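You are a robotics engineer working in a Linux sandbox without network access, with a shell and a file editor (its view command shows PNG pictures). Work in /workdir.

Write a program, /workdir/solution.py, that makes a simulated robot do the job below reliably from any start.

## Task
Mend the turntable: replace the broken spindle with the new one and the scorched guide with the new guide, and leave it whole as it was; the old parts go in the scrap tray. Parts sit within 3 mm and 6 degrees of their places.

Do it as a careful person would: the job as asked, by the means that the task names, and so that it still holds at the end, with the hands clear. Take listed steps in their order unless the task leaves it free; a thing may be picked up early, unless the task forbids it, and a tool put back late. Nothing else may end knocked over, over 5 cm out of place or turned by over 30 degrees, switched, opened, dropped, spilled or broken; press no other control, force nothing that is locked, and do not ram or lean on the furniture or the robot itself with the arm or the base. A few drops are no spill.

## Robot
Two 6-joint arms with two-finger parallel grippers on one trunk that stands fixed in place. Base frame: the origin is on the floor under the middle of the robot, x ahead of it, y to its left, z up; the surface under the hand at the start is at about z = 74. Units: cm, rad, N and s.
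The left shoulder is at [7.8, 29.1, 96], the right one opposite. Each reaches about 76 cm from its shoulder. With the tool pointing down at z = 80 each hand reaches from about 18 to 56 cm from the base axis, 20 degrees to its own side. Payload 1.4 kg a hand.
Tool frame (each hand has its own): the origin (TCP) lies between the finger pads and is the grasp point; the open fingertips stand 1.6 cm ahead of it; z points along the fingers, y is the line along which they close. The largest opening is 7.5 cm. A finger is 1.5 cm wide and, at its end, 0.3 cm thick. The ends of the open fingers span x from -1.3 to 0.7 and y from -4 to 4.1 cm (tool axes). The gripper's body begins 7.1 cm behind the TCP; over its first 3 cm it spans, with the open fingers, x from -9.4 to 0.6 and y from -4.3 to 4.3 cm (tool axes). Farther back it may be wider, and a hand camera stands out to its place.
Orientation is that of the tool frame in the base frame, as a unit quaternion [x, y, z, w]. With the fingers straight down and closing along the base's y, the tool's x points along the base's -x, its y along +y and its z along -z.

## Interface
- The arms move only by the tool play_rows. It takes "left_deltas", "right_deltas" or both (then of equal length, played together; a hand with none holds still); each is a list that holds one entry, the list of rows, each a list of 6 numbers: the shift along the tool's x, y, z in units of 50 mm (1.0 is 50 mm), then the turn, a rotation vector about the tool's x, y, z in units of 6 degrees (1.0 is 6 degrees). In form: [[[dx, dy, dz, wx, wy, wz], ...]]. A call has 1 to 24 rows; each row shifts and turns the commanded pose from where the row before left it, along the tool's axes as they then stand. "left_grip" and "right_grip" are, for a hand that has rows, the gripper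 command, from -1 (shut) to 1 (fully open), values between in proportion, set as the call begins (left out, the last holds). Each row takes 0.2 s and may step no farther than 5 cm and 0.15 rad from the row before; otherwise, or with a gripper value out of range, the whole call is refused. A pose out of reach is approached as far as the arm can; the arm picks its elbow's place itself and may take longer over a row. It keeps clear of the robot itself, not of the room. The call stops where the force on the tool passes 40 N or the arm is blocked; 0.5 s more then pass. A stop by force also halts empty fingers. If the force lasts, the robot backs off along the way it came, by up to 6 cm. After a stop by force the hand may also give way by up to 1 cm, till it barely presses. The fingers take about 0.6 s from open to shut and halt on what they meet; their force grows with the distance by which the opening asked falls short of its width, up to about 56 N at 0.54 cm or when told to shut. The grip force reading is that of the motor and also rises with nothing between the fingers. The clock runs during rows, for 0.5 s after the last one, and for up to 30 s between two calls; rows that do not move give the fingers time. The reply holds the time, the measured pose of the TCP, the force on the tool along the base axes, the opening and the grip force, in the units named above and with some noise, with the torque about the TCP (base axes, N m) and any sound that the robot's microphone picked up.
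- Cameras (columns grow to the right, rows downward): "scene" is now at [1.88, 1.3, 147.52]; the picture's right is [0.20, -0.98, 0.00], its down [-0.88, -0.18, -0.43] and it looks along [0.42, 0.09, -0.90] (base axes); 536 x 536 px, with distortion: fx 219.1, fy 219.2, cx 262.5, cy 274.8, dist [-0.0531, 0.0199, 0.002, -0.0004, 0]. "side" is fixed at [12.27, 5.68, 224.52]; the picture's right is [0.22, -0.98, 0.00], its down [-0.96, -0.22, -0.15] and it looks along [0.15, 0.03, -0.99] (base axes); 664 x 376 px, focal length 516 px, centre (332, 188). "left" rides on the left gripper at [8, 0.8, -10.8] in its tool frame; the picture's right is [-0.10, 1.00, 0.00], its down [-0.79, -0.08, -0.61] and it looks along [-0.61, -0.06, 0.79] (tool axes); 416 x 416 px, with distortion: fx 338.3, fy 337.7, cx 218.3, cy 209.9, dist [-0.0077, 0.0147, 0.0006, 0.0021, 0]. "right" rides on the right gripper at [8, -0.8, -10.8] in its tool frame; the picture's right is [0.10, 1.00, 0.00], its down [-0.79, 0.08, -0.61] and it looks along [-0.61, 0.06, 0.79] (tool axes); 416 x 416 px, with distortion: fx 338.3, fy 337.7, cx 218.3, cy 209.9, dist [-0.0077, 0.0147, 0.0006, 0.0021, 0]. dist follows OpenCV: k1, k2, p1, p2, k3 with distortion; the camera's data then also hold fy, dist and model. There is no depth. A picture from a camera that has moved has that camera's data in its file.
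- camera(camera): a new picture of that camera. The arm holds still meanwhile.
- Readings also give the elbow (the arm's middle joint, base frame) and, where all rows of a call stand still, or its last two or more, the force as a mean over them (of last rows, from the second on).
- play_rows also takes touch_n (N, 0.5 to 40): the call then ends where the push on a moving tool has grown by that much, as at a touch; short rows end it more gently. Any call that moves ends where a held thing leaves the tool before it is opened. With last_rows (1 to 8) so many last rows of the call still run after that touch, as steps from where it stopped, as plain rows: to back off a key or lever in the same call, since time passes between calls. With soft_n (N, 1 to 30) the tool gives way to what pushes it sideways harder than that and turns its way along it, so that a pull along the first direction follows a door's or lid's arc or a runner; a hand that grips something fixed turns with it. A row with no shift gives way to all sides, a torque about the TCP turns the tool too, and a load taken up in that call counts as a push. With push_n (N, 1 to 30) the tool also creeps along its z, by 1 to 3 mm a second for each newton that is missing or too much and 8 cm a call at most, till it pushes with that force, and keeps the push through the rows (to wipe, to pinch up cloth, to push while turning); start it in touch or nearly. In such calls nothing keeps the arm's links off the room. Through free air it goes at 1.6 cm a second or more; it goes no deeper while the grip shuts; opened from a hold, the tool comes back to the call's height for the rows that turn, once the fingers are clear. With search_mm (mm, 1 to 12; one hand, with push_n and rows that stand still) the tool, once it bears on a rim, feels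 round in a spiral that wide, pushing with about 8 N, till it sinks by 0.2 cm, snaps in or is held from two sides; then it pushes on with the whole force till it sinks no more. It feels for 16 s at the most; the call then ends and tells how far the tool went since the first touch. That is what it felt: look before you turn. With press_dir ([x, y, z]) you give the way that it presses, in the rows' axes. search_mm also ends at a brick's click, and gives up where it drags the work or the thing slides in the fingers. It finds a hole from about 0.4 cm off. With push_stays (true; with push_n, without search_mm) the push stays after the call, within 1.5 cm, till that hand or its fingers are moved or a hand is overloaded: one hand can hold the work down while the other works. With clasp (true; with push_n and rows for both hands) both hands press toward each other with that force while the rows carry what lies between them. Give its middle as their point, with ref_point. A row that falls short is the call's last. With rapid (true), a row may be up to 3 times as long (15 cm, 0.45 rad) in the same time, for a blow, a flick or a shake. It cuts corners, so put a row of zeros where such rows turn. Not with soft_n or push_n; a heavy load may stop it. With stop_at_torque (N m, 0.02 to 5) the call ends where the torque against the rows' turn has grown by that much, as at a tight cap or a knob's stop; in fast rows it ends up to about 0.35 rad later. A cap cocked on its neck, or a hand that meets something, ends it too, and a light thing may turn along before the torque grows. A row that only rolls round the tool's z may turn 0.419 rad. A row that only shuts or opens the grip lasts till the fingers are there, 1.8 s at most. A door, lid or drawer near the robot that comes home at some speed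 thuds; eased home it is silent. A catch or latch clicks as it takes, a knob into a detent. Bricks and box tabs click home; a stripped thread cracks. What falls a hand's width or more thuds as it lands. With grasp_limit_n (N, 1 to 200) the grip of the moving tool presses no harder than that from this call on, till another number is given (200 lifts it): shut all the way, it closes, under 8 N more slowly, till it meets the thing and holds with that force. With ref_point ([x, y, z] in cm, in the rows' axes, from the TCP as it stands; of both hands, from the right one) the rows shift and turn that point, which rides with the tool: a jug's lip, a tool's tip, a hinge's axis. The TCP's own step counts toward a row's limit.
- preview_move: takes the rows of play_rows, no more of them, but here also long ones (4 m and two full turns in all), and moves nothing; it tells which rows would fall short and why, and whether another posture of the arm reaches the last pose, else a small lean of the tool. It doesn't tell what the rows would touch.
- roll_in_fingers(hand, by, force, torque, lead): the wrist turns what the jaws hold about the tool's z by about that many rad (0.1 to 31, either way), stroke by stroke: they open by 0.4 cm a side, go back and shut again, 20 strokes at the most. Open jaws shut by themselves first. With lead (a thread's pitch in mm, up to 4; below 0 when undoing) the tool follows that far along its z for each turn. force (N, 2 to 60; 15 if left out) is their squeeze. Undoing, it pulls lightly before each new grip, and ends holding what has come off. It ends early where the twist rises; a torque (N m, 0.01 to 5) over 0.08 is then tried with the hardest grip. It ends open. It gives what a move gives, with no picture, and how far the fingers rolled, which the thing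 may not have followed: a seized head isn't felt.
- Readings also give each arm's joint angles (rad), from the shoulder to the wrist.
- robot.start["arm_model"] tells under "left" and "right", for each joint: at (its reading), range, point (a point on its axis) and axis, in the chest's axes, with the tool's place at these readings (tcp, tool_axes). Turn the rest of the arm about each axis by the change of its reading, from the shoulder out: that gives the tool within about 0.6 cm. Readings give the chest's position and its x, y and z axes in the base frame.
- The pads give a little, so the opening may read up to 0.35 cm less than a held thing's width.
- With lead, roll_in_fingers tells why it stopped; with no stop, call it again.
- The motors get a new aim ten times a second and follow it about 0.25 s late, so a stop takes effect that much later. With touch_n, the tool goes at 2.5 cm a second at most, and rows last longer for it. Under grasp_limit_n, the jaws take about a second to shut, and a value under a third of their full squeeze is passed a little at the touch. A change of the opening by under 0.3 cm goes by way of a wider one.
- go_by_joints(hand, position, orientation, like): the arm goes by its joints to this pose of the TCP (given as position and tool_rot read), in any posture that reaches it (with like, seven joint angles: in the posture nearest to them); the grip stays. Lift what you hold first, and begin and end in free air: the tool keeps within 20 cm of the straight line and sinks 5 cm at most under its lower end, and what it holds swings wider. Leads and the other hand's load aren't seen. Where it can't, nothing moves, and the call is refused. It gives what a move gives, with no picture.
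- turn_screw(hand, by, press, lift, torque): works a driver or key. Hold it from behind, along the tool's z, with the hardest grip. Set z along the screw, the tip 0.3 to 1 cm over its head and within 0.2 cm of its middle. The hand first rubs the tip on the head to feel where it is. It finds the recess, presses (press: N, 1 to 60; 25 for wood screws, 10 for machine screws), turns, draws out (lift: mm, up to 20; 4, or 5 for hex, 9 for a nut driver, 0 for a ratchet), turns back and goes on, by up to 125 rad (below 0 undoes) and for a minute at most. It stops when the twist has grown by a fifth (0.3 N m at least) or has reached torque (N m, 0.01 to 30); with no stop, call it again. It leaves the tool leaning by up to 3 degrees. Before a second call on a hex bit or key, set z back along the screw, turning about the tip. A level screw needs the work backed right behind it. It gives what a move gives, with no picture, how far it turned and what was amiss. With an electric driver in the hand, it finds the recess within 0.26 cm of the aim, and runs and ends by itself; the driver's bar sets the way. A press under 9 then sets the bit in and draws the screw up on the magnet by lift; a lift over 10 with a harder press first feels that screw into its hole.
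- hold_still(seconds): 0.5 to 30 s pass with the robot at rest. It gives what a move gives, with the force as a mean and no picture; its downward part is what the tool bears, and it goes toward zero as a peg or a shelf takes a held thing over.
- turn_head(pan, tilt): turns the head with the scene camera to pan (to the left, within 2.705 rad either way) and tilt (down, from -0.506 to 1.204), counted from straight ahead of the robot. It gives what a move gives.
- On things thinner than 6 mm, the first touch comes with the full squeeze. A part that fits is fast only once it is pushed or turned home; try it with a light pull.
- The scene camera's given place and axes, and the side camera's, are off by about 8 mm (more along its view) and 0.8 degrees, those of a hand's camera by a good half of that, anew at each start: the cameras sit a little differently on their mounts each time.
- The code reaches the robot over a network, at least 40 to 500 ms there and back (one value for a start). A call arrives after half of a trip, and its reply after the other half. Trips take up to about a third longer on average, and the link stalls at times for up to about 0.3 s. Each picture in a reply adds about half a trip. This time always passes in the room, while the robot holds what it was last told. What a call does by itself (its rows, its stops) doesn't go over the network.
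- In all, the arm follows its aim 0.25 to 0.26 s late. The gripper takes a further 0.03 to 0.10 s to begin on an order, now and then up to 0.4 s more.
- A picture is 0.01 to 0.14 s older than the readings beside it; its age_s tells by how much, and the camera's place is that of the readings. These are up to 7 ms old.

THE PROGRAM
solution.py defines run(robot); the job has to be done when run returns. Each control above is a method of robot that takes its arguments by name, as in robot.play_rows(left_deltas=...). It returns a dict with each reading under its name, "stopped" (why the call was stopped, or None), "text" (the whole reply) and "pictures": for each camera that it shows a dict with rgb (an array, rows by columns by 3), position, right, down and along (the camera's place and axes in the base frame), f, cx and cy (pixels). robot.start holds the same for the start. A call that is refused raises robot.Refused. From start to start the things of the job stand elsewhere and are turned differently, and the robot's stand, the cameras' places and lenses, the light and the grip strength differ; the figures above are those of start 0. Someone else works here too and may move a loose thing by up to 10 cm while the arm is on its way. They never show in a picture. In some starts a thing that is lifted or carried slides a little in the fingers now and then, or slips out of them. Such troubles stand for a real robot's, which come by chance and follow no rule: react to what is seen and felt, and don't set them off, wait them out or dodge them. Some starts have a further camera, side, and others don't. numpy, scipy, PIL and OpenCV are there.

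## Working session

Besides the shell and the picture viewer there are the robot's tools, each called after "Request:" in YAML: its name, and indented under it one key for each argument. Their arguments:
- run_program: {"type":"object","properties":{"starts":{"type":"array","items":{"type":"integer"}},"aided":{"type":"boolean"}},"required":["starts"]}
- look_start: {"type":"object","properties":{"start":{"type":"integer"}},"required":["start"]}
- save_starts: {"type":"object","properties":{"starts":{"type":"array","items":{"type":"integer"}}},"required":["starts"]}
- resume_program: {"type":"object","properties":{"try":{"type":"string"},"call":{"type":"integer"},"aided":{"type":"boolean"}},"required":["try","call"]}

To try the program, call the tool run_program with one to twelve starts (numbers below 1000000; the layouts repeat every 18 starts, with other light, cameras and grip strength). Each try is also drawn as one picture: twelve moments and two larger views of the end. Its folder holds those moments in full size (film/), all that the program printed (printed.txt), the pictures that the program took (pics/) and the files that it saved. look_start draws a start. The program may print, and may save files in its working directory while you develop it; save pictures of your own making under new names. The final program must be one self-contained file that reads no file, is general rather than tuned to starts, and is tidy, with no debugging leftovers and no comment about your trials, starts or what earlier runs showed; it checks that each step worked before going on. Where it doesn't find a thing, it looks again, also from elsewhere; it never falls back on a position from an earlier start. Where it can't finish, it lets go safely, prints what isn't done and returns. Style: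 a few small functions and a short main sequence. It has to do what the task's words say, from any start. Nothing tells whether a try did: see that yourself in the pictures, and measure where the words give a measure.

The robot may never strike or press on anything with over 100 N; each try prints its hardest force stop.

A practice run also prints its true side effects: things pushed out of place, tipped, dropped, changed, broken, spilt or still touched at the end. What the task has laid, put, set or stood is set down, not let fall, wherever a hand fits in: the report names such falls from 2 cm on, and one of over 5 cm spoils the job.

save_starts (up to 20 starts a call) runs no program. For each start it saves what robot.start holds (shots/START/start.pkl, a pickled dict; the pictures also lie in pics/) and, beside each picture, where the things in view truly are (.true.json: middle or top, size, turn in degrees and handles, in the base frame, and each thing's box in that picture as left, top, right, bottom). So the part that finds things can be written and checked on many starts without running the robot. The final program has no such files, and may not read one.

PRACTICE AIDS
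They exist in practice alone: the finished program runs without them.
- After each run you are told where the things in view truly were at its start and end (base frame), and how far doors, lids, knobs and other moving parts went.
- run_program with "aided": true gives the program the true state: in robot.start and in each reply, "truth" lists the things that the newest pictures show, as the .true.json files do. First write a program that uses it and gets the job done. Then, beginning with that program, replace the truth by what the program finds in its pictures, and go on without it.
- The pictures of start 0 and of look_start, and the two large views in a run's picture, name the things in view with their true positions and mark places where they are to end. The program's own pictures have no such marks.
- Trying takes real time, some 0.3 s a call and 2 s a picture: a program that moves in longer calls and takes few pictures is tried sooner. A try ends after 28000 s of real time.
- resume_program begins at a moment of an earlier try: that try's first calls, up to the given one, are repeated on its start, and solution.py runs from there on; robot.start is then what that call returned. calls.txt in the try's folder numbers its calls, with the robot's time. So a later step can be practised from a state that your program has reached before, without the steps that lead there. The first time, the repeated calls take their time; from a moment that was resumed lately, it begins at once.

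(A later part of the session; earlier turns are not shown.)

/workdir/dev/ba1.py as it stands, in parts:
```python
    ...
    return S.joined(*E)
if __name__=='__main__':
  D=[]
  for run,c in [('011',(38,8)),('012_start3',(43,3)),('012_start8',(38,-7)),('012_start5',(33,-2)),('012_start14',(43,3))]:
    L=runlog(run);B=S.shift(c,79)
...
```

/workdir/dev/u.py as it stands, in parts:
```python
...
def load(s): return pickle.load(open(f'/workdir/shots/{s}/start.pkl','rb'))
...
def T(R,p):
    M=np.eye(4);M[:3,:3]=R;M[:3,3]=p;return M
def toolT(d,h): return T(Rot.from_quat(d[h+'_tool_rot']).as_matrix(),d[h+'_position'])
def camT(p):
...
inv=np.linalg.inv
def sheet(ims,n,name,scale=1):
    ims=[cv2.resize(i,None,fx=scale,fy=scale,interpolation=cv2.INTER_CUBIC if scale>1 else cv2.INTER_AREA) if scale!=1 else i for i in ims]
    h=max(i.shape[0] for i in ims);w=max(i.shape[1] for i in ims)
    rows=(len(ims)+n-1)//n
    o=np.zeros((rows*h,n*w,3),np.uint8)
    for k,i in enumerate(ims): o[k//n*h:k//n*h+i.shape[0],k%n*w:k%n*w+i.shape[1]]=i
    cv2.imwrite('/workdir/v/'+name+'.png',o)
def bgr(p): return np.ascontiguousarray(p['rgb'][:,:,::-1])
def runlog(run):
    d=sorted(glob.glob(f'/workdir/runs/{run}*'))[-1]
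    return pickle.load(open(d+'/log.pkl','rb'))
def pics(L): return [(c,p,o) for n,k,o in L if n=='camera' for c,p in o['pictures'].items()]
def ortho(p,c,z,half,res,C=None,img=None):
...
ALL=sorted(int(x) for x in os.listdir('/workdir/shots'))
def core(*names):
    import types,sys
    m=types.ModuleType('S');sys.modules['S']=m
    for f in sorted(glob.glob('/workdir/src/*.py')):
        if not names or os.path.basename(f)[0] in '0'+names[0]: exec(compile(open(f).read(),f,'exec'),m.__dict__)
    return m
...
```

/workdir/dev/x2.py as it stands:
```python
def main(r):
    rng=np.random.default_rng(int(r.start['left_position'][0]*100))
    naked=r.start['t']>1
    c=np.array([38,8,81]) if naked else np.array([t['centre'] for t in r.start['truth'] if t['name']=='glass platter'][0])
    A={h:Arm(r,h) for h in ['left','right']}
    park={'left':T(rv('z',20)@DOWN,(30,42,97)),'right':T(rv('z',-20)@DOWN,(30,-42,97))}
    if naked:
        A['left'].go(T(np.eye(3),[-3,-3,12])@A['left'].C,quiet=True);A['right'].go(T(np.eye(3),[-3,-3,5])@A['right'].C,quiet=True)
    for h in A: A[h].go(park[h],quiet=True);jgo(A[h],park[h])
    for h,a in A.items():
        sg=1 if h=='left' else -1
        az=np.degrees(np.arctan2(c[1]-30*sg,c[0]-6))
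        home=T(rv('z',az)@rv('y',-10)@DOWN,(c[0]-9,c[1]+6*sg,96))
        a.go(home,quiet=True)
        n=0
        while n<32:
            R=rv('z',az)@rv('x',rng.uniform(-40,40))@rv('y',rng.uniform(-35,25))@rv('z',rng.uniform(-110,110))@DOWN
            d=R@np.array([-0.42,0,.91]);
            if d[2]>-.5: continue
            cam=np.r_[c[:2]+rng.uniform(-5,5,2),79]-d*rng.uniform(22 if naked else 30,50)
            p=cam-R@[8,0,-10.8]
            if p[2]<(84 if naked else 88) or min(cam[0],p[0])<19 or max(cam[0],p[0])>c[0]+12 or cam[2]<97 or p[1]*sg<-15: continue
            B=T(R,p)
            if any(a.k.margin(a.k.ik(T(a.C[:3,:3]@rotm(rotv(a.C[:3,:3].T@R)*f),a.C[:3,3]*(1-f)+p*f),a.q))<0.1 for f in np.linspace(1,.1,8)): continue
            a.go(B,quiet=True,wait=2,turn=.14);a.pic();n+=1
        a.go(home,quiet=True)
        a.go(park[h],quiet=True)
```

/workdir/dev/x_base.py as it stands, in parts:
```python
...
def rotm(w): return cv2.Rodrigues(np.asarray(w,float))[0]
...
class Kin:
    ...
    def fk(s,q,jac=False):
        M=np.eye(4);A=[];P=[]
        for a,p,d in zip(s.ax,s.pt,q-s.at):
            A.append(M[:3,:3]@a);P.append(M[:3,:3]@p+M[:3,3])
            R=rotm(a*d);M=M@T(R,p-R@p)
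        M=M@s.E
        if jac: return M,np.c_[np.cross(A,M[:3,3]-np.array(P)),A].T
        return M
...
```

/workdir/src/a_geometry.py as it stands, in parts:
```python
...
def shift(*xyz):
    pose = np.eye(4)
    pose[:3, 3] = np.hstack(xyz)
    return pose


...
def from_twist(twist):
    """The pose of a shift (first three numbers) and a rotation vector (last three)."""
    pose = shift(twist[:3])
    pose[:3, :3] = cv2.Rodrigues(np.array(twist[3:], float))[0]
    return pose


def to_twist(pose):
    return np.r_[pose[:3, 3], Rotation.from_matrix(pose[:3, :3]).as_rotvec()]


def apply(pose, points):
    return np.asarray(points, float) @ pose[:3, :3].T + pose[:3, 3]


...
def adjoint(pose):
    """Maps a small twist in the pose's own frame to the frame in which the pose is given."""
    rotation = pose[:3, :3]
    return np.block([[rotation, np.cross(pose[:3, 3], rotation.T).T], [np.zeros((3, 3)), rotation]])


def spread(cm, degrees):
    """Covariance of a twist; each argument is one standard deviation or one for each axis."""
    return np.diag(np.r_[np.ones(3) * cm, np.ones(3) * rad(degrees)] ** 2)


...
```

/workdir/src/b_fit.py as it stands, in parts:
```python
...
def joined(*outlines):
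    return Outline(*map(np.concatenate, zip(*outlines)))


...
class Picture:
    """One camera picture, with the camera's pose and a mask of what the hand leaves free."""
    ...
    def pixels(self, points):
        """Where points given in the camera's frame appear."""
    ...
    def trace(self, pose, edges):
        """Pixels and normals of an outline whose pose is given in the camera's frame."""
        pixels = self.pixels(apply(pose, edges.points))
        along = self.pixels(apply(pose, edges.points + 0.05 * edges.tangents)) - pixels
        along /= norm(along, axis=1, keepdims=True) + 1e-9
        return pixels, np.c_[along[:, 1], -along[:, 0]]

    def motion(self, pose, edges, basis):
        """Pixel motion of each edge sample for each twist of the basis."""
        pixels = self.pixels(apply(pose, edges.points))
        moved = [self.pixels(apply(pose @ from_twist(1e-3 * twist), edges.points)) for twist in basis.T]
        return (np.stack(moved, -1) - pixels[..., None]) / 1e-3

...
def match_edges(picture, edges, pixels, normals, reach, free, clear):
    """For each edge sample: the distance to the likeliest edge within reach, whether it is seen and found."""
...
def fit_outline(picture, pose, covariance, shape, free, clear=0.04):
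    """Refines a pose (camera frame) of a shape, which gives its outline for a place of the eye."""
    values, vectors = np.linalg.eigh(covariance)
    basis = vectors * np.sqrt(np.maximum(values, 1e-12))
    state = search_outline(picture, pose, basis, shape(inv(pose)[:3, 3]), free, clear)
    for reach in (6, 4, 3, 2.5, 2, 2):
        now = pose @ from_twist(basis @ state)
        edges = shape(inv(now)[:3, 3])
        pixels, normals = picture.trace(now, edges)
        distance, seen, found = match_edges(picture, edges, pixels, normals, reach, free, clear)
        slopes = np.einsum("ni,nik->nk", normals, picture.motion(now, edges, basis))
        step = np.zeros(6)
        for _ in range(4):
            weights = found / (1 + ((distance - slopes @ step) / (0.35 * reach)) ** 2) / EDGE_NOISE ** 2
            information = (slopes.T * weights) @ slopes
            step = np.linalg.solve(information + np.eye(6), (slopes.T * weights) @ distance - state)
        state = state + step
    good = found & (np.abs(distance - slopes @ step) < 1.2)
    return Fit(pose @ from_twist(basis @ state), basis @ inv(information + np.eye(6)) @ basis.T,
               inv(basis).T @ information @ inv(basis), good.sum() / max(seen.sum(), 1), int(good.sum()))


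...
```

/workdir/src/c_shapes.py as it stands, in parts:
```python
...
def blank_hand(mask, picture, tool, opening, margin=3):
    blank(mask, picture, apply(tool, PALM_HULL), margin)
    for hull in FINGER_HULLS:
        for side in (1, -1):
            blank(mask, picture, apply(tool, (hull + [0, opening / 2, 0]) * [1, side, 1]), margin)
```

View /workdir/v/a.png

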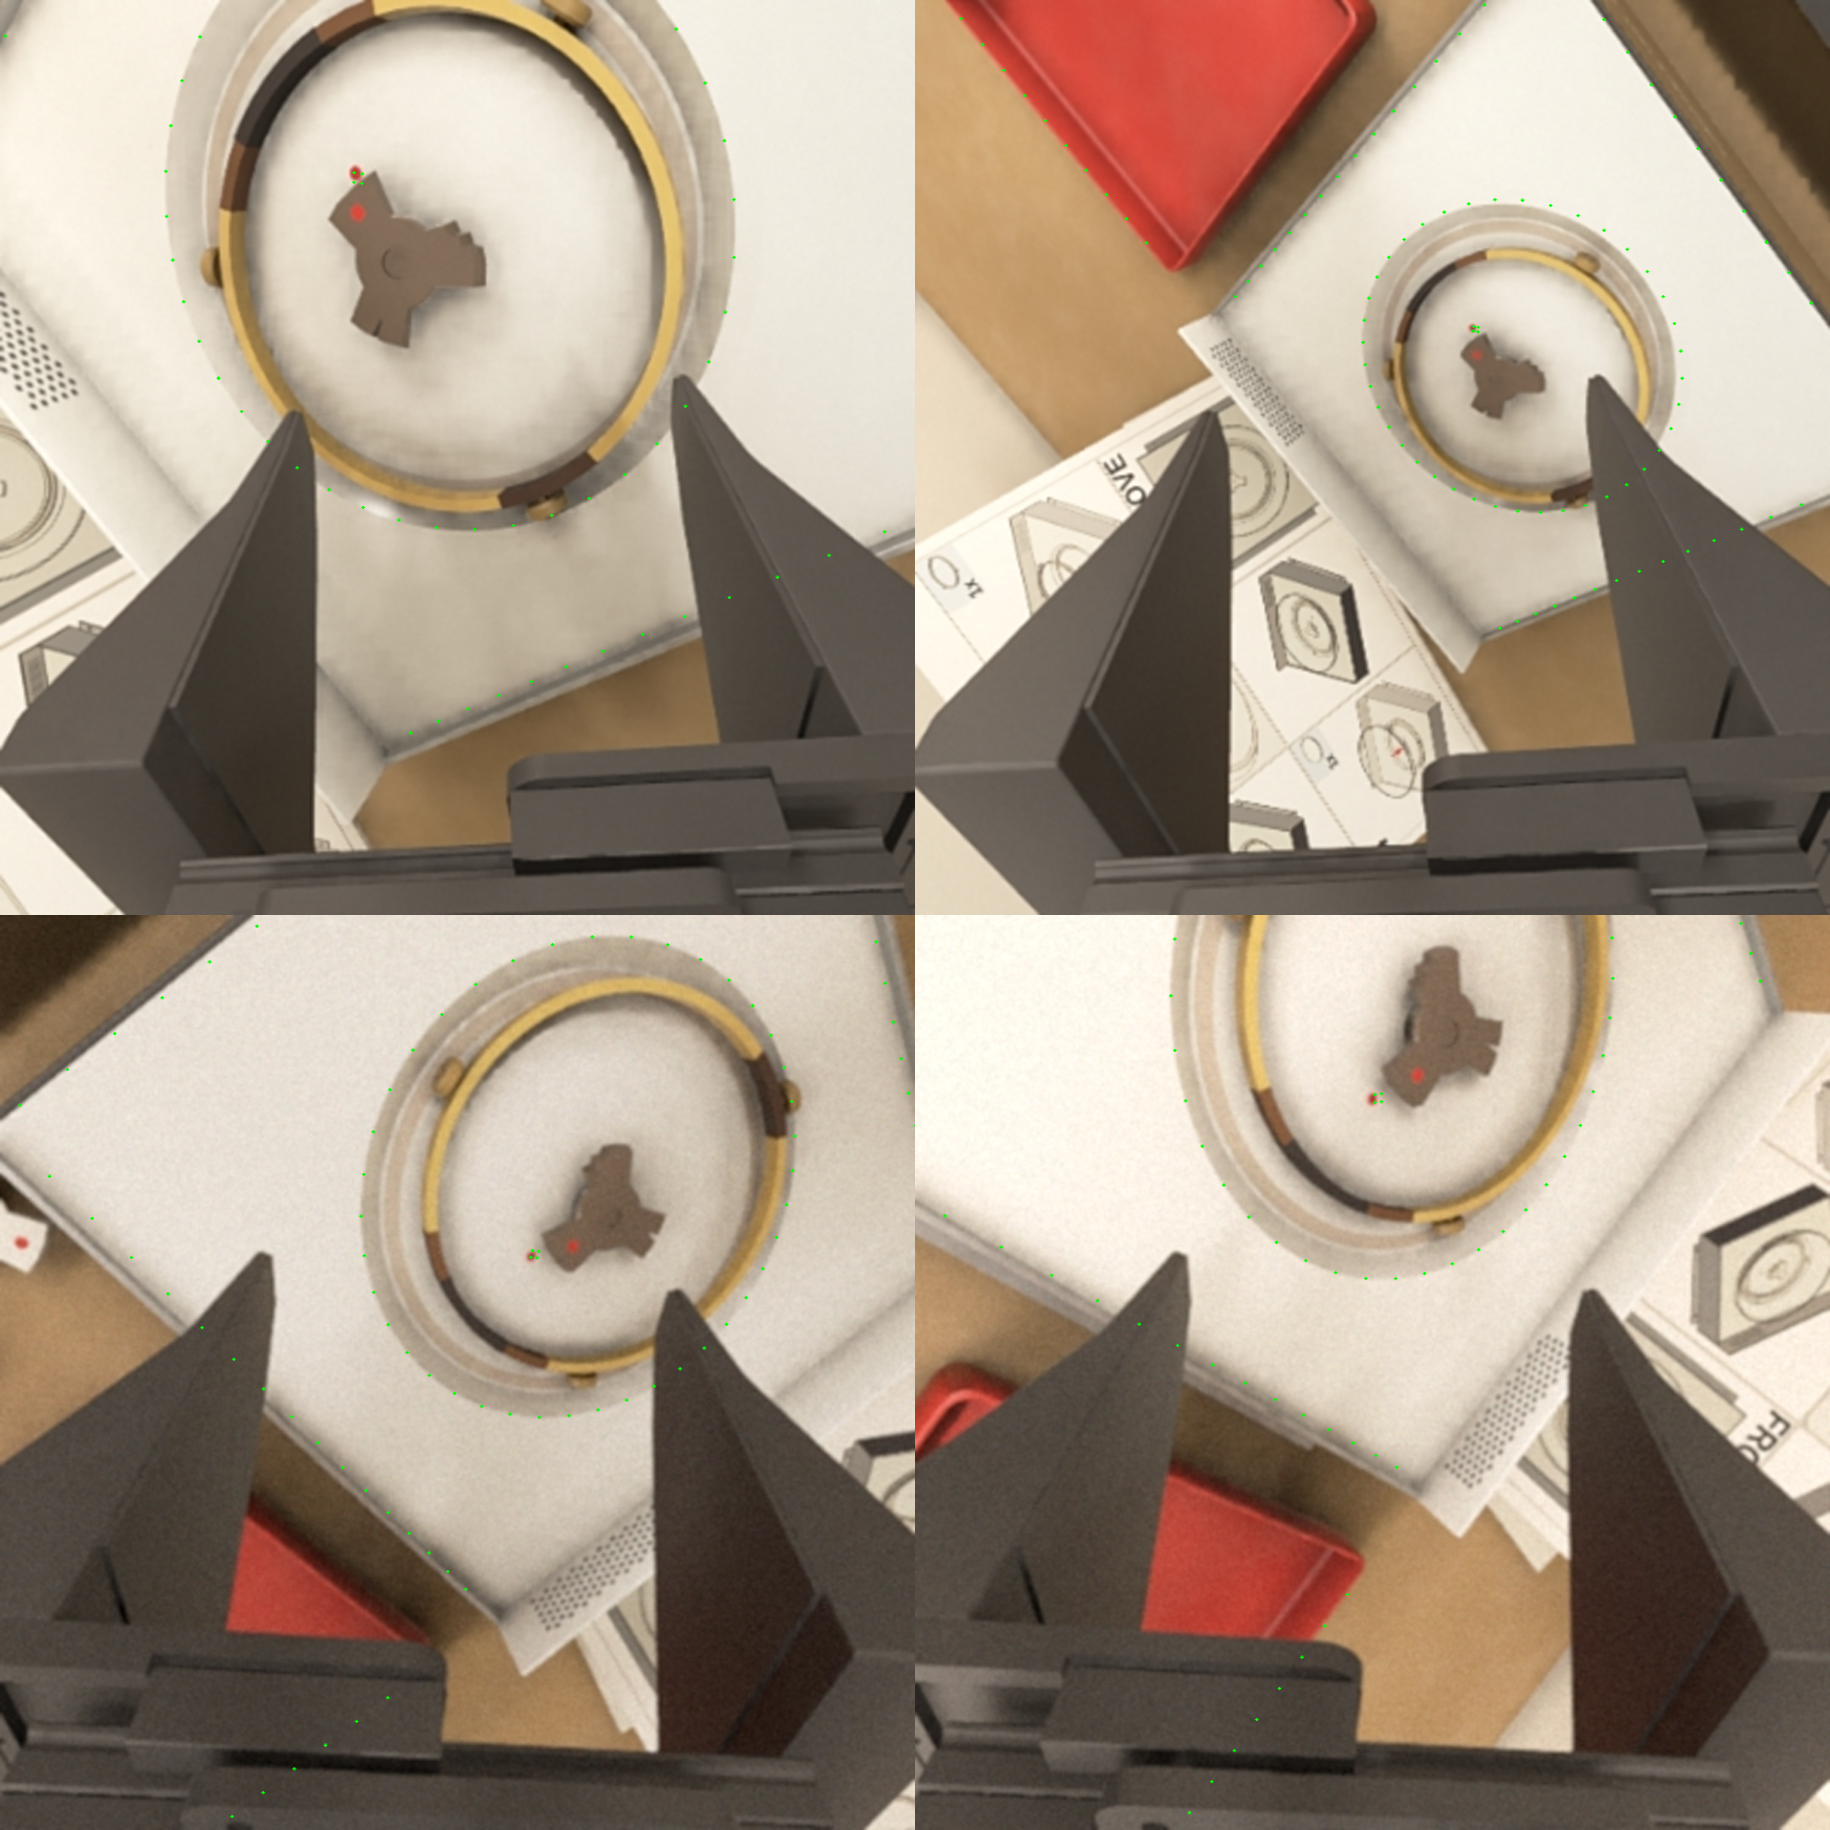

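```bash
cd /workdir/dev; cat > bb.py <<'E'
from u import *
import sys
S=core('abc')
from x_base import Kin,rotm
names='xf yl yr zt lip rt zc dx dy dz tx ty tcx tcy zf'.split()
G=np.array([14.5,14.75,14.75,79.2,.3,9.3,79.2,0,3.1,79.1,11.5,12.5,6.5,-32,79.2])
GSD=np.array([1,1,1,1,.3,1,1,1,1,1,.02,.02,.02,.02,1])
def line(a,b,ch,n): 
    a,b=np.array(a),np.array(b);return S.Outline(a+(b-a)*((np.arange(n)+.5)/n)[:,None],np.tile((b-a)/np.linalg.norm(b-a),(n,1)),np.full(n,ch))
def circ(c,r,n,ch,sg):
    a=np.arange(n)*2*np.pi/n;return S.Outline(np.c_[r*np.cos(a),r*np.sin(a),0*a]+c,sg*np.c_[-np.sin(a),np.cos(a),0*a],np.full(n,ch))
def shape(G,eye,naked):
    xf,yl,yr,zt,lip,rt,zc,dx,dy,dz,tx,ty,tcx,tcy,zf=G;zt-=79;dz-=79;zc-=79;zf-=79
    E=[line([-xf,14,zf],[-xf,-14,zf],S.PALE,50)];ok=[np.ones(50)]
    for s,ys in ((1,yl),(-1,yr)):
        z=zt+lip*(eye[1]*s>14.75);E.append(line([14*s,ys*s,z],[-14*s,ys*s,z],S.PALE,50));ok.append(np.ones(50))
    E+=[circ([0,0,zc],rt,120,S.PALE,-1),circ([dx,-dy,dz],.2,12,S.RED,1)];ok+=[np.full(120,naked),np.full(12,naked and eye[1]<.4*eye[2])]
    c=np.array([tcx,tcy,0])
    for s in (1,-1):
        E.append(line(c+[tx*s,-11*s,-2],c+[tx*s,11*s,-2],S.RED,30));ok.append(np.full(30,(eye[0]-6.5)*s<11.5))
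        E.append(line(c+[10*s,ty*s,-2],c+[-10*s,ty*s,-2],S.RED,30));ok.append(np.full(30,(eye[1]+32)*s<12.5))
    E=S.joined(*E);ok=np.concatenate(ok)>0
    for z,xr in ((.5,(-15,15)),(2.5,(13,20)),(4.5,(8,15.5))):
        X=E.points+(eye-E.points)*((z-E.points[:,2])/(eye[2]-E.points[:,2]))[:,None]
        ok&=~((E.points[:,2]<-1)&(abs(X[:,1])<15.7)&(X[:,0]>xr[0])&(X[:,0]<xr[1]))
    if not naked:
        X=E.points+(eye-E.points)*((2.5-E.points[:,2])/(eye[2]-E.points[:,2]))[:,None];ok&=np.hypot(*X[:,:2].T)>13
    return E,ok
def chain(K,q):
    M=np.eye(4);A=[];P=[]
    for a,p,d in zip(K.ax,K.pt,q-K.at):
        A.append(M[:3,:3]@a);P.append(M[:3,:3]@p+M[:3,3]);R=rotm(a*d);M=M@T(R,p-R@p)
    return M@K.E,np.array(A),np.array(P)
def torque(K,q):
    F,A,P=chain(K,q)
    ms=[(1,1.4,(P[1]+P[2])/2),(2,1.0,(P[2]+P[3])/2),(3,.45,P[4]),(4,.4,S.apply(F,[-4.4,0,-14])),(5,.7,S.apply(F,[-3,0,-9]))]
    return np.array([sum(np.cross(c-P[j],[0,0,-m*.0981])@A[j] for i,m,c in ms if i>=j) for j in range(6)])
D=pickle.load(open('ba1.pkl','rb'))
runs=['011','012_start3','012_start8','012_start5','012_start14']
keys=[(run,h) for run in runs for h in ['left','right']];Ks={}
for run,h in keys:
    L=runlog(run);K=Ks[run,h]=Kin(L[0][2],h)
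    for r,p in zip([r for r in D if (r['run'],r['h'])==(run,h)],[p for c,p,o in pics(L) if c==h]):
        r['p']=p=S.Picture(p);S.blank_hand(p.free,p,inv(r['M']),7.49);p.rgb=p.rgb.astype(np.uint8);p.channels={c:p.channels[c] for c in (S.PALE,S.RED)}
        r['tau']=torque(K,r['q']);r['k']=keys.index((run,h));r['lag']=r['q']-r['qc']
def match(r,reach,g):
    r['eye']=inv(r['pose'])[:3,3];E,ok=shape(g,r['eye'],r['run']=='011');px,n=r['p'].trace(r['pose'],E)
    d,seen,found=S.match_edges(r['p'],E,px,n,reach,r['p'].free,.04);f=found&ok
    def res(G,pose): return ((r['p'].pixels(S.apply(pose,shape(G,r['eye'],True)[0].points[f]))-px[f])*n[f]).sum(1)-d[f]
    r0=res(g,r['pose']);r['f']=f
    r['Jg']=np.array([(res(g+1e-3*e,r['pose'])-r0)/1e-3 for e in np.eye(len(G))]).T
    r['Jp']=np.einsum('ni,nik->nk',n,r['p'].motion(r['pose'],E,np.eye(6)*.1))[f]*10
    u=(px[f]-r['p'].centre);r['Ji']=np.c_[(u*n[f]).sum(1),n[f],(u*n[f]).sum(1)*(u**2).sum(1)/338**2]
    r['r0']=r0-r['Jg']@(g-G)
I=np.eye(6);Z=lambda r:np.zeros((6,0));P0=lambda r:(I,np.full(6,.05))
def fit(D,glob,per,label,show=False,EXTRA=np.full(16,1e-5)):
    ng=glob(D[0]).shape[1];pj,psd=per(D[0]);nb=pj.shape[1];npp=nb+16;nG=len(G)
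    N=nG+ng+npp*len(keys);x=np.zeros(N)
    sd=np.r_[GSD*.1,np.ones(ng)*.02,np.tile(np.r_[psd,EXTRA],len(keys))]
    for it in range(7):
        H=np.diag(1/sd**2);b=x/sd**2;out=[];chi=[];al=[]
        for r in D:
            if r['f'].sum()<20: continue
            K=Ks[keys[r['k']]];o=nG+ng+npp*r['k'];idx=np.r_[0:nG+ng,o:o+npp]
            Rg=np.c_[glob(r),per(r)[0]];off=Rg@x[idx[nG:nG+ng+nb]]
            F,J=K.fk(r['q']+off,True);Sh=S.shift(K.pt[0][:2],96)
            C=Sh@S.from_twist(x[o+nb+6:o+nb+12])@inv(Sh)@F@S.from_twist(x[o+nb:o+nb+6])@r['M']
            r['kin']=inv(C)@r['B'];t=S.to_twist(inv(r['pose'])@r['kin'])
            A=-np.c_[S.adjoint(S.shift(F[:3,3]-r['B'][:3,3]))@J@Rg,S.adjoint(inv(r['B'])@F),S.adjoint(inv(r['B'])@Sh)]
            e=r['r0']+r['Jg']@x[:nG]+r['Jp']@t+r['Ji']@x[o+nb+12:o+npp];Jx=np.c_[r['Jg'],r['Jp']@A,r['Ji']];al.append(e);r['e']=e
            w0=np.ones(len(e))
            for _ in range(4):
                xb=-np.linalg.solve((r['Jp'].T*w0)@r['Jp']+inv(S.spread(1,2)),(r['Jp'].T*w0)@e);w0=1/(1+((e+r['Jp']@xb)/.7)**2)
            rms=np.sqrt((w0*(r['Jp']@xb)**2).sum()/w0.sum());chi.append(rms)
            w=1/(1+(e/(100 if it<1 else 4 if it<3 else 1.5))**2)/1.5**2
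            H[np.ix_(idx,idx)]+=(Jx.T*w)@Jx;b[idx]+=(Jx.T*w)@e
            out.append(S.adjoint(inv(S.shift(F[:3,3]))@r['B'])@-xb)
            Aq=-S.adjoint(S.shift(F[:3,3]-r['B'][:3,3]))@J;Jq=r['Jp']@Aq
            r['dq']=-np.linalg.solve((Jq.T*w0)@Jq+np.eye(6)/.01**2,(Jq.T*w0)@e);r['off']=off
        x-=np.linalg.solve(H,b)
    out=np.array(out)*[1,1,1,57.3,57.3,57.3]
    print(label,'res %.2f'%np.median(np.abs(np.concatenate(al))),'px',np.percentile(chi,[50,80,95]).round(2),'tcp mad',(np.median(np.abs(out),0)*1.48).round(2))
    if show:
        print(dict(zip(names,(G+x[:nG]).round(2).tolist())));print('glob',np.degrees(x[nG:nG+ng]))
    if show>1:
        for k,key in enumerate(keys):
            v=x[nG+ng+npp*k:][:npp]
            if v.any(): print('%-24s'%(key,),np.degrees(v[:nb]).round(2),(v[nb:]*([1,1,1,57.3,57.3,57.3]*2+[100,1,1,100]))[EXTRA>1e-3].round(2))
    return G+x[:nG],x
sag=lambda r:np.diag(r['tau'])[:,1:5]
full=lambda r:np.c_[sag(r),np.diag(np.tanh(r['tau']/.05))[:,3:],np.diag(r['lag']*57.3)]
if __name__=='__main__':
    g=G
    for reach in (9,7,5,4):
        for r in D: match(r,reach,g)
        g,x=fit(D,full,P0,'full',1)
        for r in D: r['pose']=r.get('kin',r['pose'])
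    for r in D: match(r,4,g)
    fit(D,Z,P0,'offsets',2)
    fit(D,full,P0,'lens',2,np.r_[np.full(12,1e-5),.02,5,5,.02])
    fit(D,full,P0,'frames',2,np.r_[.2,.2,.2,.01,.01,.01,.3,.3,.3,.01,.01,.01,np.full(4,1e-5)])
    pickle.dump([r['pose'] for r in D],open('bb.pkl','wb'))
E
time python bb.py
```

```text
full res 0.98 px [1.69 3.26 5.01] tcp mad [0.25 0.26 0.33 0.49 0.58 0.3 ]
{'xf': 14.65, 'yl': 14.75, 'yr': 14.78, 'zt': 79.34, 'lip': 0.45, 'rt': 9.31, 'zc': 79.46, 'dx': 0.02, 'dy': 3.14, 'dz': 79.19, 'tx': 11.49, 'ty': 12.5, 'tcx': 6.5, 'tcy': -32.0, 'zf': 79.37}
glob [ 0.08 -0.12  0.51  0.67  0.09  0.04  0.    0.37  0.06  0.02  0.05  0.    0.13]
full res 0.83 px [1.13 1.85 2.69] tcp mad [0.17 0.19 0.21 0.39 0.4  0.24]
{'xf': 14.63, 'yl': 14.78, 'yr': 14.82, 'zt': 79.32, 'lip': 0.54, 'rt': 9.29, 'zc': 79.45, 'dx': 0.02, 'dy': 3.12, 'dz': 79.19, 'tx': 11.49, 'ty': 12.5, 'tcx': 6.5, 'tcy': -32.0, 'zf': 79.4}
glob [ 0.07 -0.1   0.47  0.7   0.07  0.03 -0.01  0.37  0.06  0.02  0.05 -0.    0.15]
full res 0.79 px [1.1  1.72 2.43] tcp mad [0.18 0.18 0.21 0.39 0.38 0.23]
{'xf': 14.62, 'yl': 14.8, 'yr': 14.82, 'zt': 79.3, 'lip': 0.58, 'rt': 9.29, 'zc': 79.44, 'dx': 0.02, 'dy': 3.12, 'dz': 79.18, 'tx': 11.49, 'ty': 12.5, 'tcx': 6.5, 'tcy': -32.0, 'zf': 79.41}
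glob [ 0.07 -0.08  0.45  0.72  0.08  0.03 -0.02  0.37  0.06  0.02  0.05  0.    0.14]
full res 0.77 px [1.06 1.62 2.02] tcp mad [0.18 0.17 0.21 0.37 0.39 0.21]
{'xf': 14.61, 'yl': 14.8, 'yr': 14.82, 'zt': 79.28, 'lip': 0.59, 'rt': 9.29, 'zc': 79.43, 'dx': 0.02, 'dy': 3.12, 'dz': 79.16, 'tx': 11.49, 'ty': 12.5, 'tcx': 6.5, 'tcy': -32.0, 'zf': 79.41}
glob [ 0.07 -0.07  0.43  0.73  0.09  0.03 -0.02  0.37  0.06  0.02  0.05  0.    0.13]
offsets res 0.99 px [1.25 1.98 2.67] tcp mad [0.21 0.18 0.22 0.33 0.47 0.29]
{'xf': 14.49, 'yl': 14.78, 'yr': 14.79, 'zt': 79.2, 'lip': 0.49, 'rt': 9.26, 'zc': 79.37, 'dx': 0.08, 'dy': 3.12, 'dz': 79.08, 'tx': 11.49, 'ty': 12.5, 'tcx': 6.5, 'tcy': -32.0, 'zf': 79.25}
glob []
('011', 'left')          [ 0.   -1.45  1.96 -3.01 -1.94 -3.31] []
('011', 'right')         [ 0.09 -0.45  1.11 -0.94  0.61  3.15] []
('012_start3', 'left')   [-0.93  0.77 -0.63  1.21 -0.8  -2.23] []
('012_start3', 'right')  [-1.45  1.24 -0.33  1.22 -1.35 -1.49] []
('012_start8', 'left')   [-0.23 -0.29  0.94 -0.56  0.2   1.06] []
('012_start8', 'right')  [-0.73  2.32 -1.86  2.09  0.68 -2.08] []
('012_start5', 'left')   [-1.34  1.05  0.46  1.09 -0.86 -1.94] []
('012_start5', 'right')  [ 0.04  0.55 -0.04 -0.46  0.16 -3.77] []
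('012_start14', 'left')  [ 0.94 -1.16  1.25 -2.25  2.06 -0.01] []
('012_start14', 'right') [-1.48  0.73 -0.44  1.34 -1.31  4.2 ] []
lens res 0.63 px [0.88 1.32 1.81] tcp mad [0.21 0.17 0.21 0.39 0.43 0.24]
{'xf': 14.55, 'yl': 14.77, 'yr': 14.75, 'zt': 79.32, 'lip': 0.56, 'rt': 9.26, 'zc': 79.44, 'dx': 0.02, 'dy': 3.1, 'dz': 79.17, 'tx': 11.49, 'ty': 12.5, 'tcx': 6.5, 'tcy': -32.0, 'zf': 79.42}
glob [ 0.05 -0.03  0.22  0.13  0.11  0.04  0.02  0.38  0.05  0.    0.02  0.03  0.14]
('011', 'left')          [ 0.07 -0.93  1.58 -2.93 -2.01 -3.75] [-0.78 -0.48 -3.78 -0.48]
('011', 'right')         [ 0.1  -0.49  0.74 -0.71  0.64  3.02] [-0.19  0.2  -2.05  0.04]
('012_start3', 'left')   [-0.86  0.27 -0.55  1.31 -0.79 -2.34] [ 0.13 -0.7  -0.65  0.77]
('012_start3', 'right')  [-1.29  0.28  0.09  1.21 -1.28 -1.51] [0.84 0.69 0.85 0.52]
('012_start8', 'left')   [-0.09 -0.3   0.66 -0.56  0.34  1.11] [-0.41  0.41 -1.37  0.38]
('012_start8', 'right')  [-0.69  1.21 -1.18  1.87  0.65 -2.08] [ 0.48  0.29  0.41 -0.26]
('012_start5', 'left')   [-1.29  0.3   0.6   1.29 -0.93 -2.06] [ 0.64 -1.11  0.34  0.15]
('012_start5', 'right')  [ 0.09  0.    0.22 -0.55  0.02 -3.75] [ 0.33  0.53 -0.31 -0.61]
('012_start14', 'left')  [ 1.11 -1.22  1.13 -2.27  2.28  0.29] [-0.17  1.12 -1.93 -0.51]
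('012_start14', 'right') [-1.42  0.15 -0.14  1.16 -1.37  4.1 ] [ 0.68  0.62 -0.88 -1.38]
frames res 0.42 px [0.64 1.09 1.79] tcp mad [0.11 0.12 0.16 0.29 0.23 0.17]
{'xf': 14.52, 'yl': 14.75, 'yr': 14.74, 'zt': 79.31, 'lip': 0.58, 'rt': 9.27, 'zc': 79.46, 'dx': 0.0, 'dy': 3.1, 'dz': 79.18, 'tx': 11.49, 'ty': 12.5, 'tcx': 6.5, 'tcy': -32.0, 'zf': 79.36}
glob [ 0.04 -0.02  0.34  0.64  0.12  0.04 -0.01  0.4   0.05  0.01  0.03  0.06  0.15]
('011', 'left')          [-0.47 -0.3   0.91 -3.03 -1.94 -3.82] [-0.08  0.    0.09  0.01 -0.08  0.15 -0.76 -0.06  0.24 -0.08 -0.52  0.02]
('011', 'right')         [ 0.01 -0.77  0.75 -0.9   0.51  2.96] [-0.1  -0.04  0.21 -0.13 -0.08  0.14 -0.26 -0.12  0.07 -0.22 -0.39  0.  ]
('012_start3', 'left')   [-0.66  0.61 -0.24  1.47 -0.78 -1.93] [ 0.01  0.03 -0.17 -0.07 -0.16  0.06  0.43 -0.22 -0.43 -0.44 -0.82  0.03]
('012_start3', 'right')  [-0.96  1.03  0.43  1.17 -1.15 -1.2 ] [-0.07 -0.04  0.16  0.05 -0.08 -0.02  0.38  0.1  -0.15  0.6  -0.86 -0.04]
('012_start8', 'left')   [ 0.04 -0.09  0.42 -0.25  0.22  1.27] [-0.02 -0.06 -0.11 -0.01 -0.04 -0.02  0.13  0.04 -0.42 -0.35 -0.58 -0.  ]
('012_start8', 'right')  [-0.47  1.86 -0.71  1.51  0.7  -1.95] [-0.15 -0.12 -0.07 -0.23  0.33 -0.    0.21  0.03 -0.13  0.44 -0.9  -0.02]
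('012_start5', 'left')   [-0.53  1.    0.69  1.22 -1.03 -1.26] [-0.13  0.12  0.07  0.06  0.16 -0.02  0.43  0.24 -0.21 -0.39 -1.03  0.02]
('012_start5', 'right')  [-0.07  0.19  0.32 -0.51  0.06 -3.69] [-0.07 -0.09 -0.01 -0.07  0.1  -0.09 -0.13  0.18 -0.34  0.34 -0.77 -0.  ]
('012_start14', 'left')  [ 0.35  0.83  0.31 -2.5   2.45 -0.52] [-0.04  0.03 -0.02  0.17 -0.05  0.   -0.92 -0.46  0.02 -0.5  -1.4  -0.01]
('012_start14', 'right') [-0.51  1.25 -0.19  1.19 -1.44  4.95] [ 0.09  0.1  -0.18  0.28 -0.32  0.14  0.63 -0.34 -0.2   0.36 -1.05 -0.02]
real	0m27.447s
user	0m26.410s
sys	0m0.804s
```

```bash
cd /workdir/dev; cat > bc.py <<'E'
from bb import *
g=np.array([14.52,14.75,14.75,79.3,.58,9.27,79.45,0,3.1,79.18,11.5,12.5,6.5,-32,79.36])
for r,p in zip(D,pickle.load(open('bb.pkl','rb'))): r['pose']=p;match(r,4,g)
qm=np.array([.7,.3,1.6,1,1.57,0])
fit(D,full,lambda r:(np.c_[I,np.diag(r['q']-qm)],np.r_[np.full(6,.05),np.full(6,.03)]),'gain',2)
for m in (1,2,3): fit(D,full,lambda r:(np.c_[I,np.diag(np.sin(r['q']*m)),np.diag(np.cos(r['q']*m))],np.r_[np.full(6,.05),np.full(12,.01)]),'harm%d'%m,0)
fit(D,full,lambda r:(np.c_[I,sag(r)],np.r_[np.full(6,.05),np.full(4,.005)]),'persag',2)
fit(D,full,P0,'shift',2,np.r_[np.full(6,1e-5),.5,.5,.5,np.full(7,1e-5)])
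fit(D,full,P0,'mount',2,np.r_[.2,.2,.2,.01,.01,.01,np.full(10,1e-5)])
f2=lambda r:np.c_[sag(r),np.diag(np.tanh(r['tau']/.05))[:,3:5],np.diag(np.tanh(r['lag']/np.array([.002,.01,.006,.007,.005,.005])))]
fit(D,f2,P0,'shift tanh',1,np.r_[np.full(6,1e-5),.5,.5,.5,np.full(7,1e-5)])
E
time python bc.py
```

```text
gain res 0.56 px [0.82 1.24 1.79] tcp mad [0.18 0.16 0.19 0.37 0.41 0.26]
{'xf': 14.57, 'yl': 14.82, 'yr': 14.78, 'zt': 79.35, 'lip': 0.63, 'rt': 9.31, 'zc': 79.49, 'dx': 0.01, 'dy': 3.1, 'dz': 79.2, 'tx': 11.49, 'ty': 12.5, 'tcx': 6.5, 'tcy': -32.0, 'zf': 79.47}
glob [ 0.03  0.06  0.24  0.96  0.11  0.04 -0.05  0.37  0.06  0.01  0.02  0.02  0.11]
('011', 'left')          [ 0.13 -1.8   1.   -2.19 -1.98 -3.72  0.65  1.57  0.58  0.13  0.04 -0.17] []
('011', 'right')         [-0.01 -0.91  0.21 -0.33  0.53  2.93  0.13  0.58  0.2  -0.03  0.05 -0.1 ] []
('012_start3', 'left')   [-0.84  0.73 -1.79  1.81 -0.71 -2.13  0.06  0.13  0.21 -0.04  0.58  0.03] []
('012_start3', 'right')  [-1.24  1.11 -1.28  1.59 -1.13 -1.35 -0.36 -0.08 -0.06 -0.26  0.48  0.02] []
('012_start8', 'left')   [-0.19 -0.37 -0.17 -0.02  0.26  0.93  0.25  0.49  0.33  0.16  0.36 -0.04] []
('012_start8', 'right')  [-0.7   1.34 -1.65  1.7   0.7  -2.06  0.04  0.34  0.46  0.51  0.67 -0.05] []
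('012_start5', 'left')   [-1.27  1.19 -0.72  1.71 -0.79 -1.95  0.05  0.75  0.34 -0.07  0.69 -0.02] []
('012_start5', 'right')  [ 0.2   0.14 -0.44 -0.52  0.16 -3.67  0.14  0.48  0.47  0.38  0.52 -0.14] []
('012_start14', 'left')  [ 1.13 -1.45  0.4  -1.72  2.21  0.12  0.37  0.99  0.39  0.16  0.42  0.18] []
('012_start14', 'right') [-1.38  0.4  -1.16  1.61 -1.23  4.32  0.23 -0.02 -0.16 -0.41  0.58  0.08] []
harm1 res 0.53 px [0.75 1.17 1.64] tcp mad [0.18 0.16 0.18 0.38 0.39 0.28]
harm2 res 0.53 px [0.75 1.15 1.64] tcp mad [0.17 0.16 0.18 0.37 0.4  0.27]
harm3 res 0.54 px [0.81 1.17 1.65] tcp mad [0.18 0.16 0.19 0.39 0.42 0.27]
persag res 0.62 px [0.87 1.29 1.83] tcp mad [0.18 0.16 0.19 0.4  0.42 0.24]
{'xf': 14.55, 'yl': 14.79, 'yr': 14.79, 'zt': 79.31, 'lip': 0.6, 'rt': 9.29, 'zc': 79.44, 'dx': 0.02, 'dy': 3.09, 'dz': 79.14, 'tx': 11.49, 'ty': 12.5, 'tcx': 6.5, 'tcy': -32.0, 'zf': 79.4}
glob [ 0.06 -0.06  0.43  0.5   0.11  0.03 -0.09  0.36  0.06  0.01  0.04  0.01  0.15]
('011', 'left')          [-0.03 -3.1   2.06 -2.88 -2.08 -3.79  0.11  0.04  0.11  1.07] []
('011', 'right')         [-0.   -1.3   0.77 -0.77  0.51  2.98  0.02  0.07 -0.01  0.54] []
('012_start3', 'left')   [-0.9   0.97  1.04  1.45 -0.75 -2.19 -0.07 -0.38  0.43 -0.33] []
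('012_start3', 'right')  [-1.35  1.12 -0.53  1.33 -1.26 -1.35 -0.04  0.03 -0.09 -0.64] []
('012_start8', 'left')   [-0.21 -0.62  0.57 -0.45  0.18  0.98 -0.01  0.04 -0.02  0.2 ] []
('012_start8', 'right')  [-0.73  1.53 -0.96  1.82  0.69 -2.11 -0.04 -0.02 -0.17 -0.49] []
('012_start5', 'left')   [-1.27  0.47 -0.19  1.15 -0.88 -1.9   0.02  0.14 -0.11 -0.36] []
('012_start5', 'right')  [ 0.11  0.06  0.89 -0.67  0.07 -3.64 -0.04 -0.08 -0.08 -0.07] []
('012_start14', 'left')  [ 1.05 -2.19  0.78 -2.1   2.12  0.1   0.05  0.12 -0.02  0.26] []
('012_start14', 'right') [-1.46  0.25 -0.47  1.31 -1.31  4.24 -0.01  0.03 -0.01 -0.14] []
shift res 0.57 px [0.79 1.22 1.69] tcp mad [0.19 0.16 0.2  0.37 0.53 0.21]
{'xf': 14.57, 'yl': 14.82, 'yr': 14.79, 'zt': 79.38, 'lip': 0.62, 'rt': 9.32, 'zc': 79.52, 'dx': 0.01, 'dy': 3.11, 'dz': 79.24, 'tx': 11.5, 'ty': 12.5, 'tcx': 6.5, 'tcy': -32.0, 'zf': 79.54}
glob [ 0.04 -0.05  0.42  0.5   0.11  0.06 -0.06  0.36  0.06  0.01  0.03  0.02  0.14]
('011', 'left')          [-0.48 -0.36  1.01 -3.16 -1.93 -4.07] [-0.73  0.01  0.59]
('011', 'right')         [-0.02 -0.33  0.75 -0.99  0.54  2.96] [-0.19 -0.16  0.38]
('012_start3', 'left')   [-0.57  0.08 -0.15  1.31 -0.82 -1.89] [0.4  0.05 0.18]
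('012_start3', 'right')  [-0.87  0.49  0.55  1.07 -1.23 -1.03] [ 0.59 -0.01  0.35]
('012_start8', 'left')   [-0.11 -0.31  0.45 -0.34  0.2   1.05] [-0.02  0.12  0.1 ]
('012_start8', 'right')  [-0.48  1.08 -0.51  1.48  0.66 -1.95] [ 0.23 -0.05  0.26]
('012_start5', 'left')   [-0.73  0.91  0.84  0.96 -0.96 -1.42] [0.53 0.18 0.48]
('012_start5', 'right')  [ 0.13 -0.28  0.55 -0.67  0.13 -3.61] [0.   0.07 0.08]
('012_start14', 'left')  [ 0.05 -0.55  0.72 -2.44  2.26 -0.92] [-0.8  -0.52  0.56]
('012_start14', 'right') [-0.61  0.45 -0.    1.01 -1.45  5.  ] [ 0.56 -0.52  0.34]
mount res 0.63 px [0.86 1.3  1.81] tcp mad [0.21 0.17 0.19 0.41 0.46 0.26]
{'xf': 14.52, 'yl': 14.74, 'yr': 14.74, 'zt': 79.32, 'lip': 0.58, 'rt': 9.26, 'zc': 79.46, 'dx': 0.02, 'dy': 3.1, 'dz': 79.19, 'tx': 11.49, 'ty': 12.5, 'tcx': 6.5, 'tcy': -32.0, 'zf': 79.43}
glob [ 0.05 -0.03  0.19  0.1   0.13  0.05  0.04  0.38  0.05  0.    0.03  0.03  0.14]
('011', 'left')          [ 0.06 -0.9   1.47 -2.87 -2.   -3.59] [ 0.02  0.06 -0.41  0.13 -0.38  0.1 ]
('011', 'right')         [ 0.06 -0.52  0.7  -0.68  0.6   2.9 ] [-0.07  0.02 -0.13  0.04 -0.17  0.11]
('012_start3', 'left')   [-0.84  0.44 -0.81  1.45 -0.76 -2.19] [-0.03 -0.01  0.11 -0.13 -0.28  0.1 ]
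('012_start3', 'right')  [-1.25  0.34 -0.01  1.28 -1.22 -1.31] [-0.03 -0.03  0.4   0.03 -0.28 -0.03]
('012_start8', 'left')   [-0.12 -0.35  0.64 -0.55  0.31  1.06] [ 0.   -0.04 -0.07  0.01 -0.19 -0.02]
('012_start8', 'right')  [-0.75  1.08 -1.    1.72  0.64 -2.1 ] [-0.13 -0.1   0.1  -0.18  0.17 -0.02]
('012_start5', 'left')   [-1.35  0.33  0.71  1.12 -1.01 -2.01] [-0.15  0.05  0.09 -0.14  0.12  0.05]
('012_start5', 'right')  [ 0.1  -0.08  0.37 -0.71  0.04 -3.7 ] [-0.09 -0.11  0.01 -0.14  0.03 -0.08]
('012_start14', 'left')  [ 1.07 -1.22  0.99 -2.15  2.26  0.14] [ 0.03  0.   -0.13  0.24 -0.25 -0.01]
('012_start14', 'right') [-1.44  0.3  -0.48  1.4  -1.38  4.1 ] [ 0.04  0.08  0.13  0.31 -0.36  0.11]
shift tanh res 0.57 px [0.8  1.22 1.73] tcp mad [0.2  0.15 0.2  0.38 0.52 0.23]
{'xf': 14.57, 'yl': 14.82, 'yr': 14.79, 'zt': 79.38, 'lip': 0.63, 'rt': 9.32, 'zc': 79.53, 'dx': 0.01, 'dy': 3.11, 'dz': 79.25, 'tx': 11.5, 'ty': 12.5, 'tcx': 6.5, 'tcy': -32.0, 'zf': 79.54}
glob [ 0.04 -0.06  0.44  0.55  0.11  0.04  0.12  0.06  0.01  0.02  0.01  0.08]
real	0m19.864s
user	0m20.900s
sys	0m0.846s
```

```bash
cd /workdir/dev; cat > t.py <<'E'
from u import *
ims=[]
for s in ALL:
    im=bgr(load(s)['pictures']['right']).copy();cv2.putText(im,str(s),(5,400),0,1.3,(0,255,0),3);ims.append(im)
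sheet(ims,8,'a',.58)
o=runlog('011')[3][2];print(o['left_position'],o['left_tool_rot'],o['left_joint angles']);print(pics(runlog('011'))[0][1]['right'].tolist(),pics(runlog('011'))[0][1]['position'].tolist())
E
python t.py
```

```text
[29.85, 42.42, 96.43] [-0.153, 0.988, 0.009, 0.003] [-0.447, 0.143, 0.0, 1.733, 1.255, 1.588, -0.14]
[-0.5658, 0.7688, -0.2981] [22.93, 7.66, 114.34]
```

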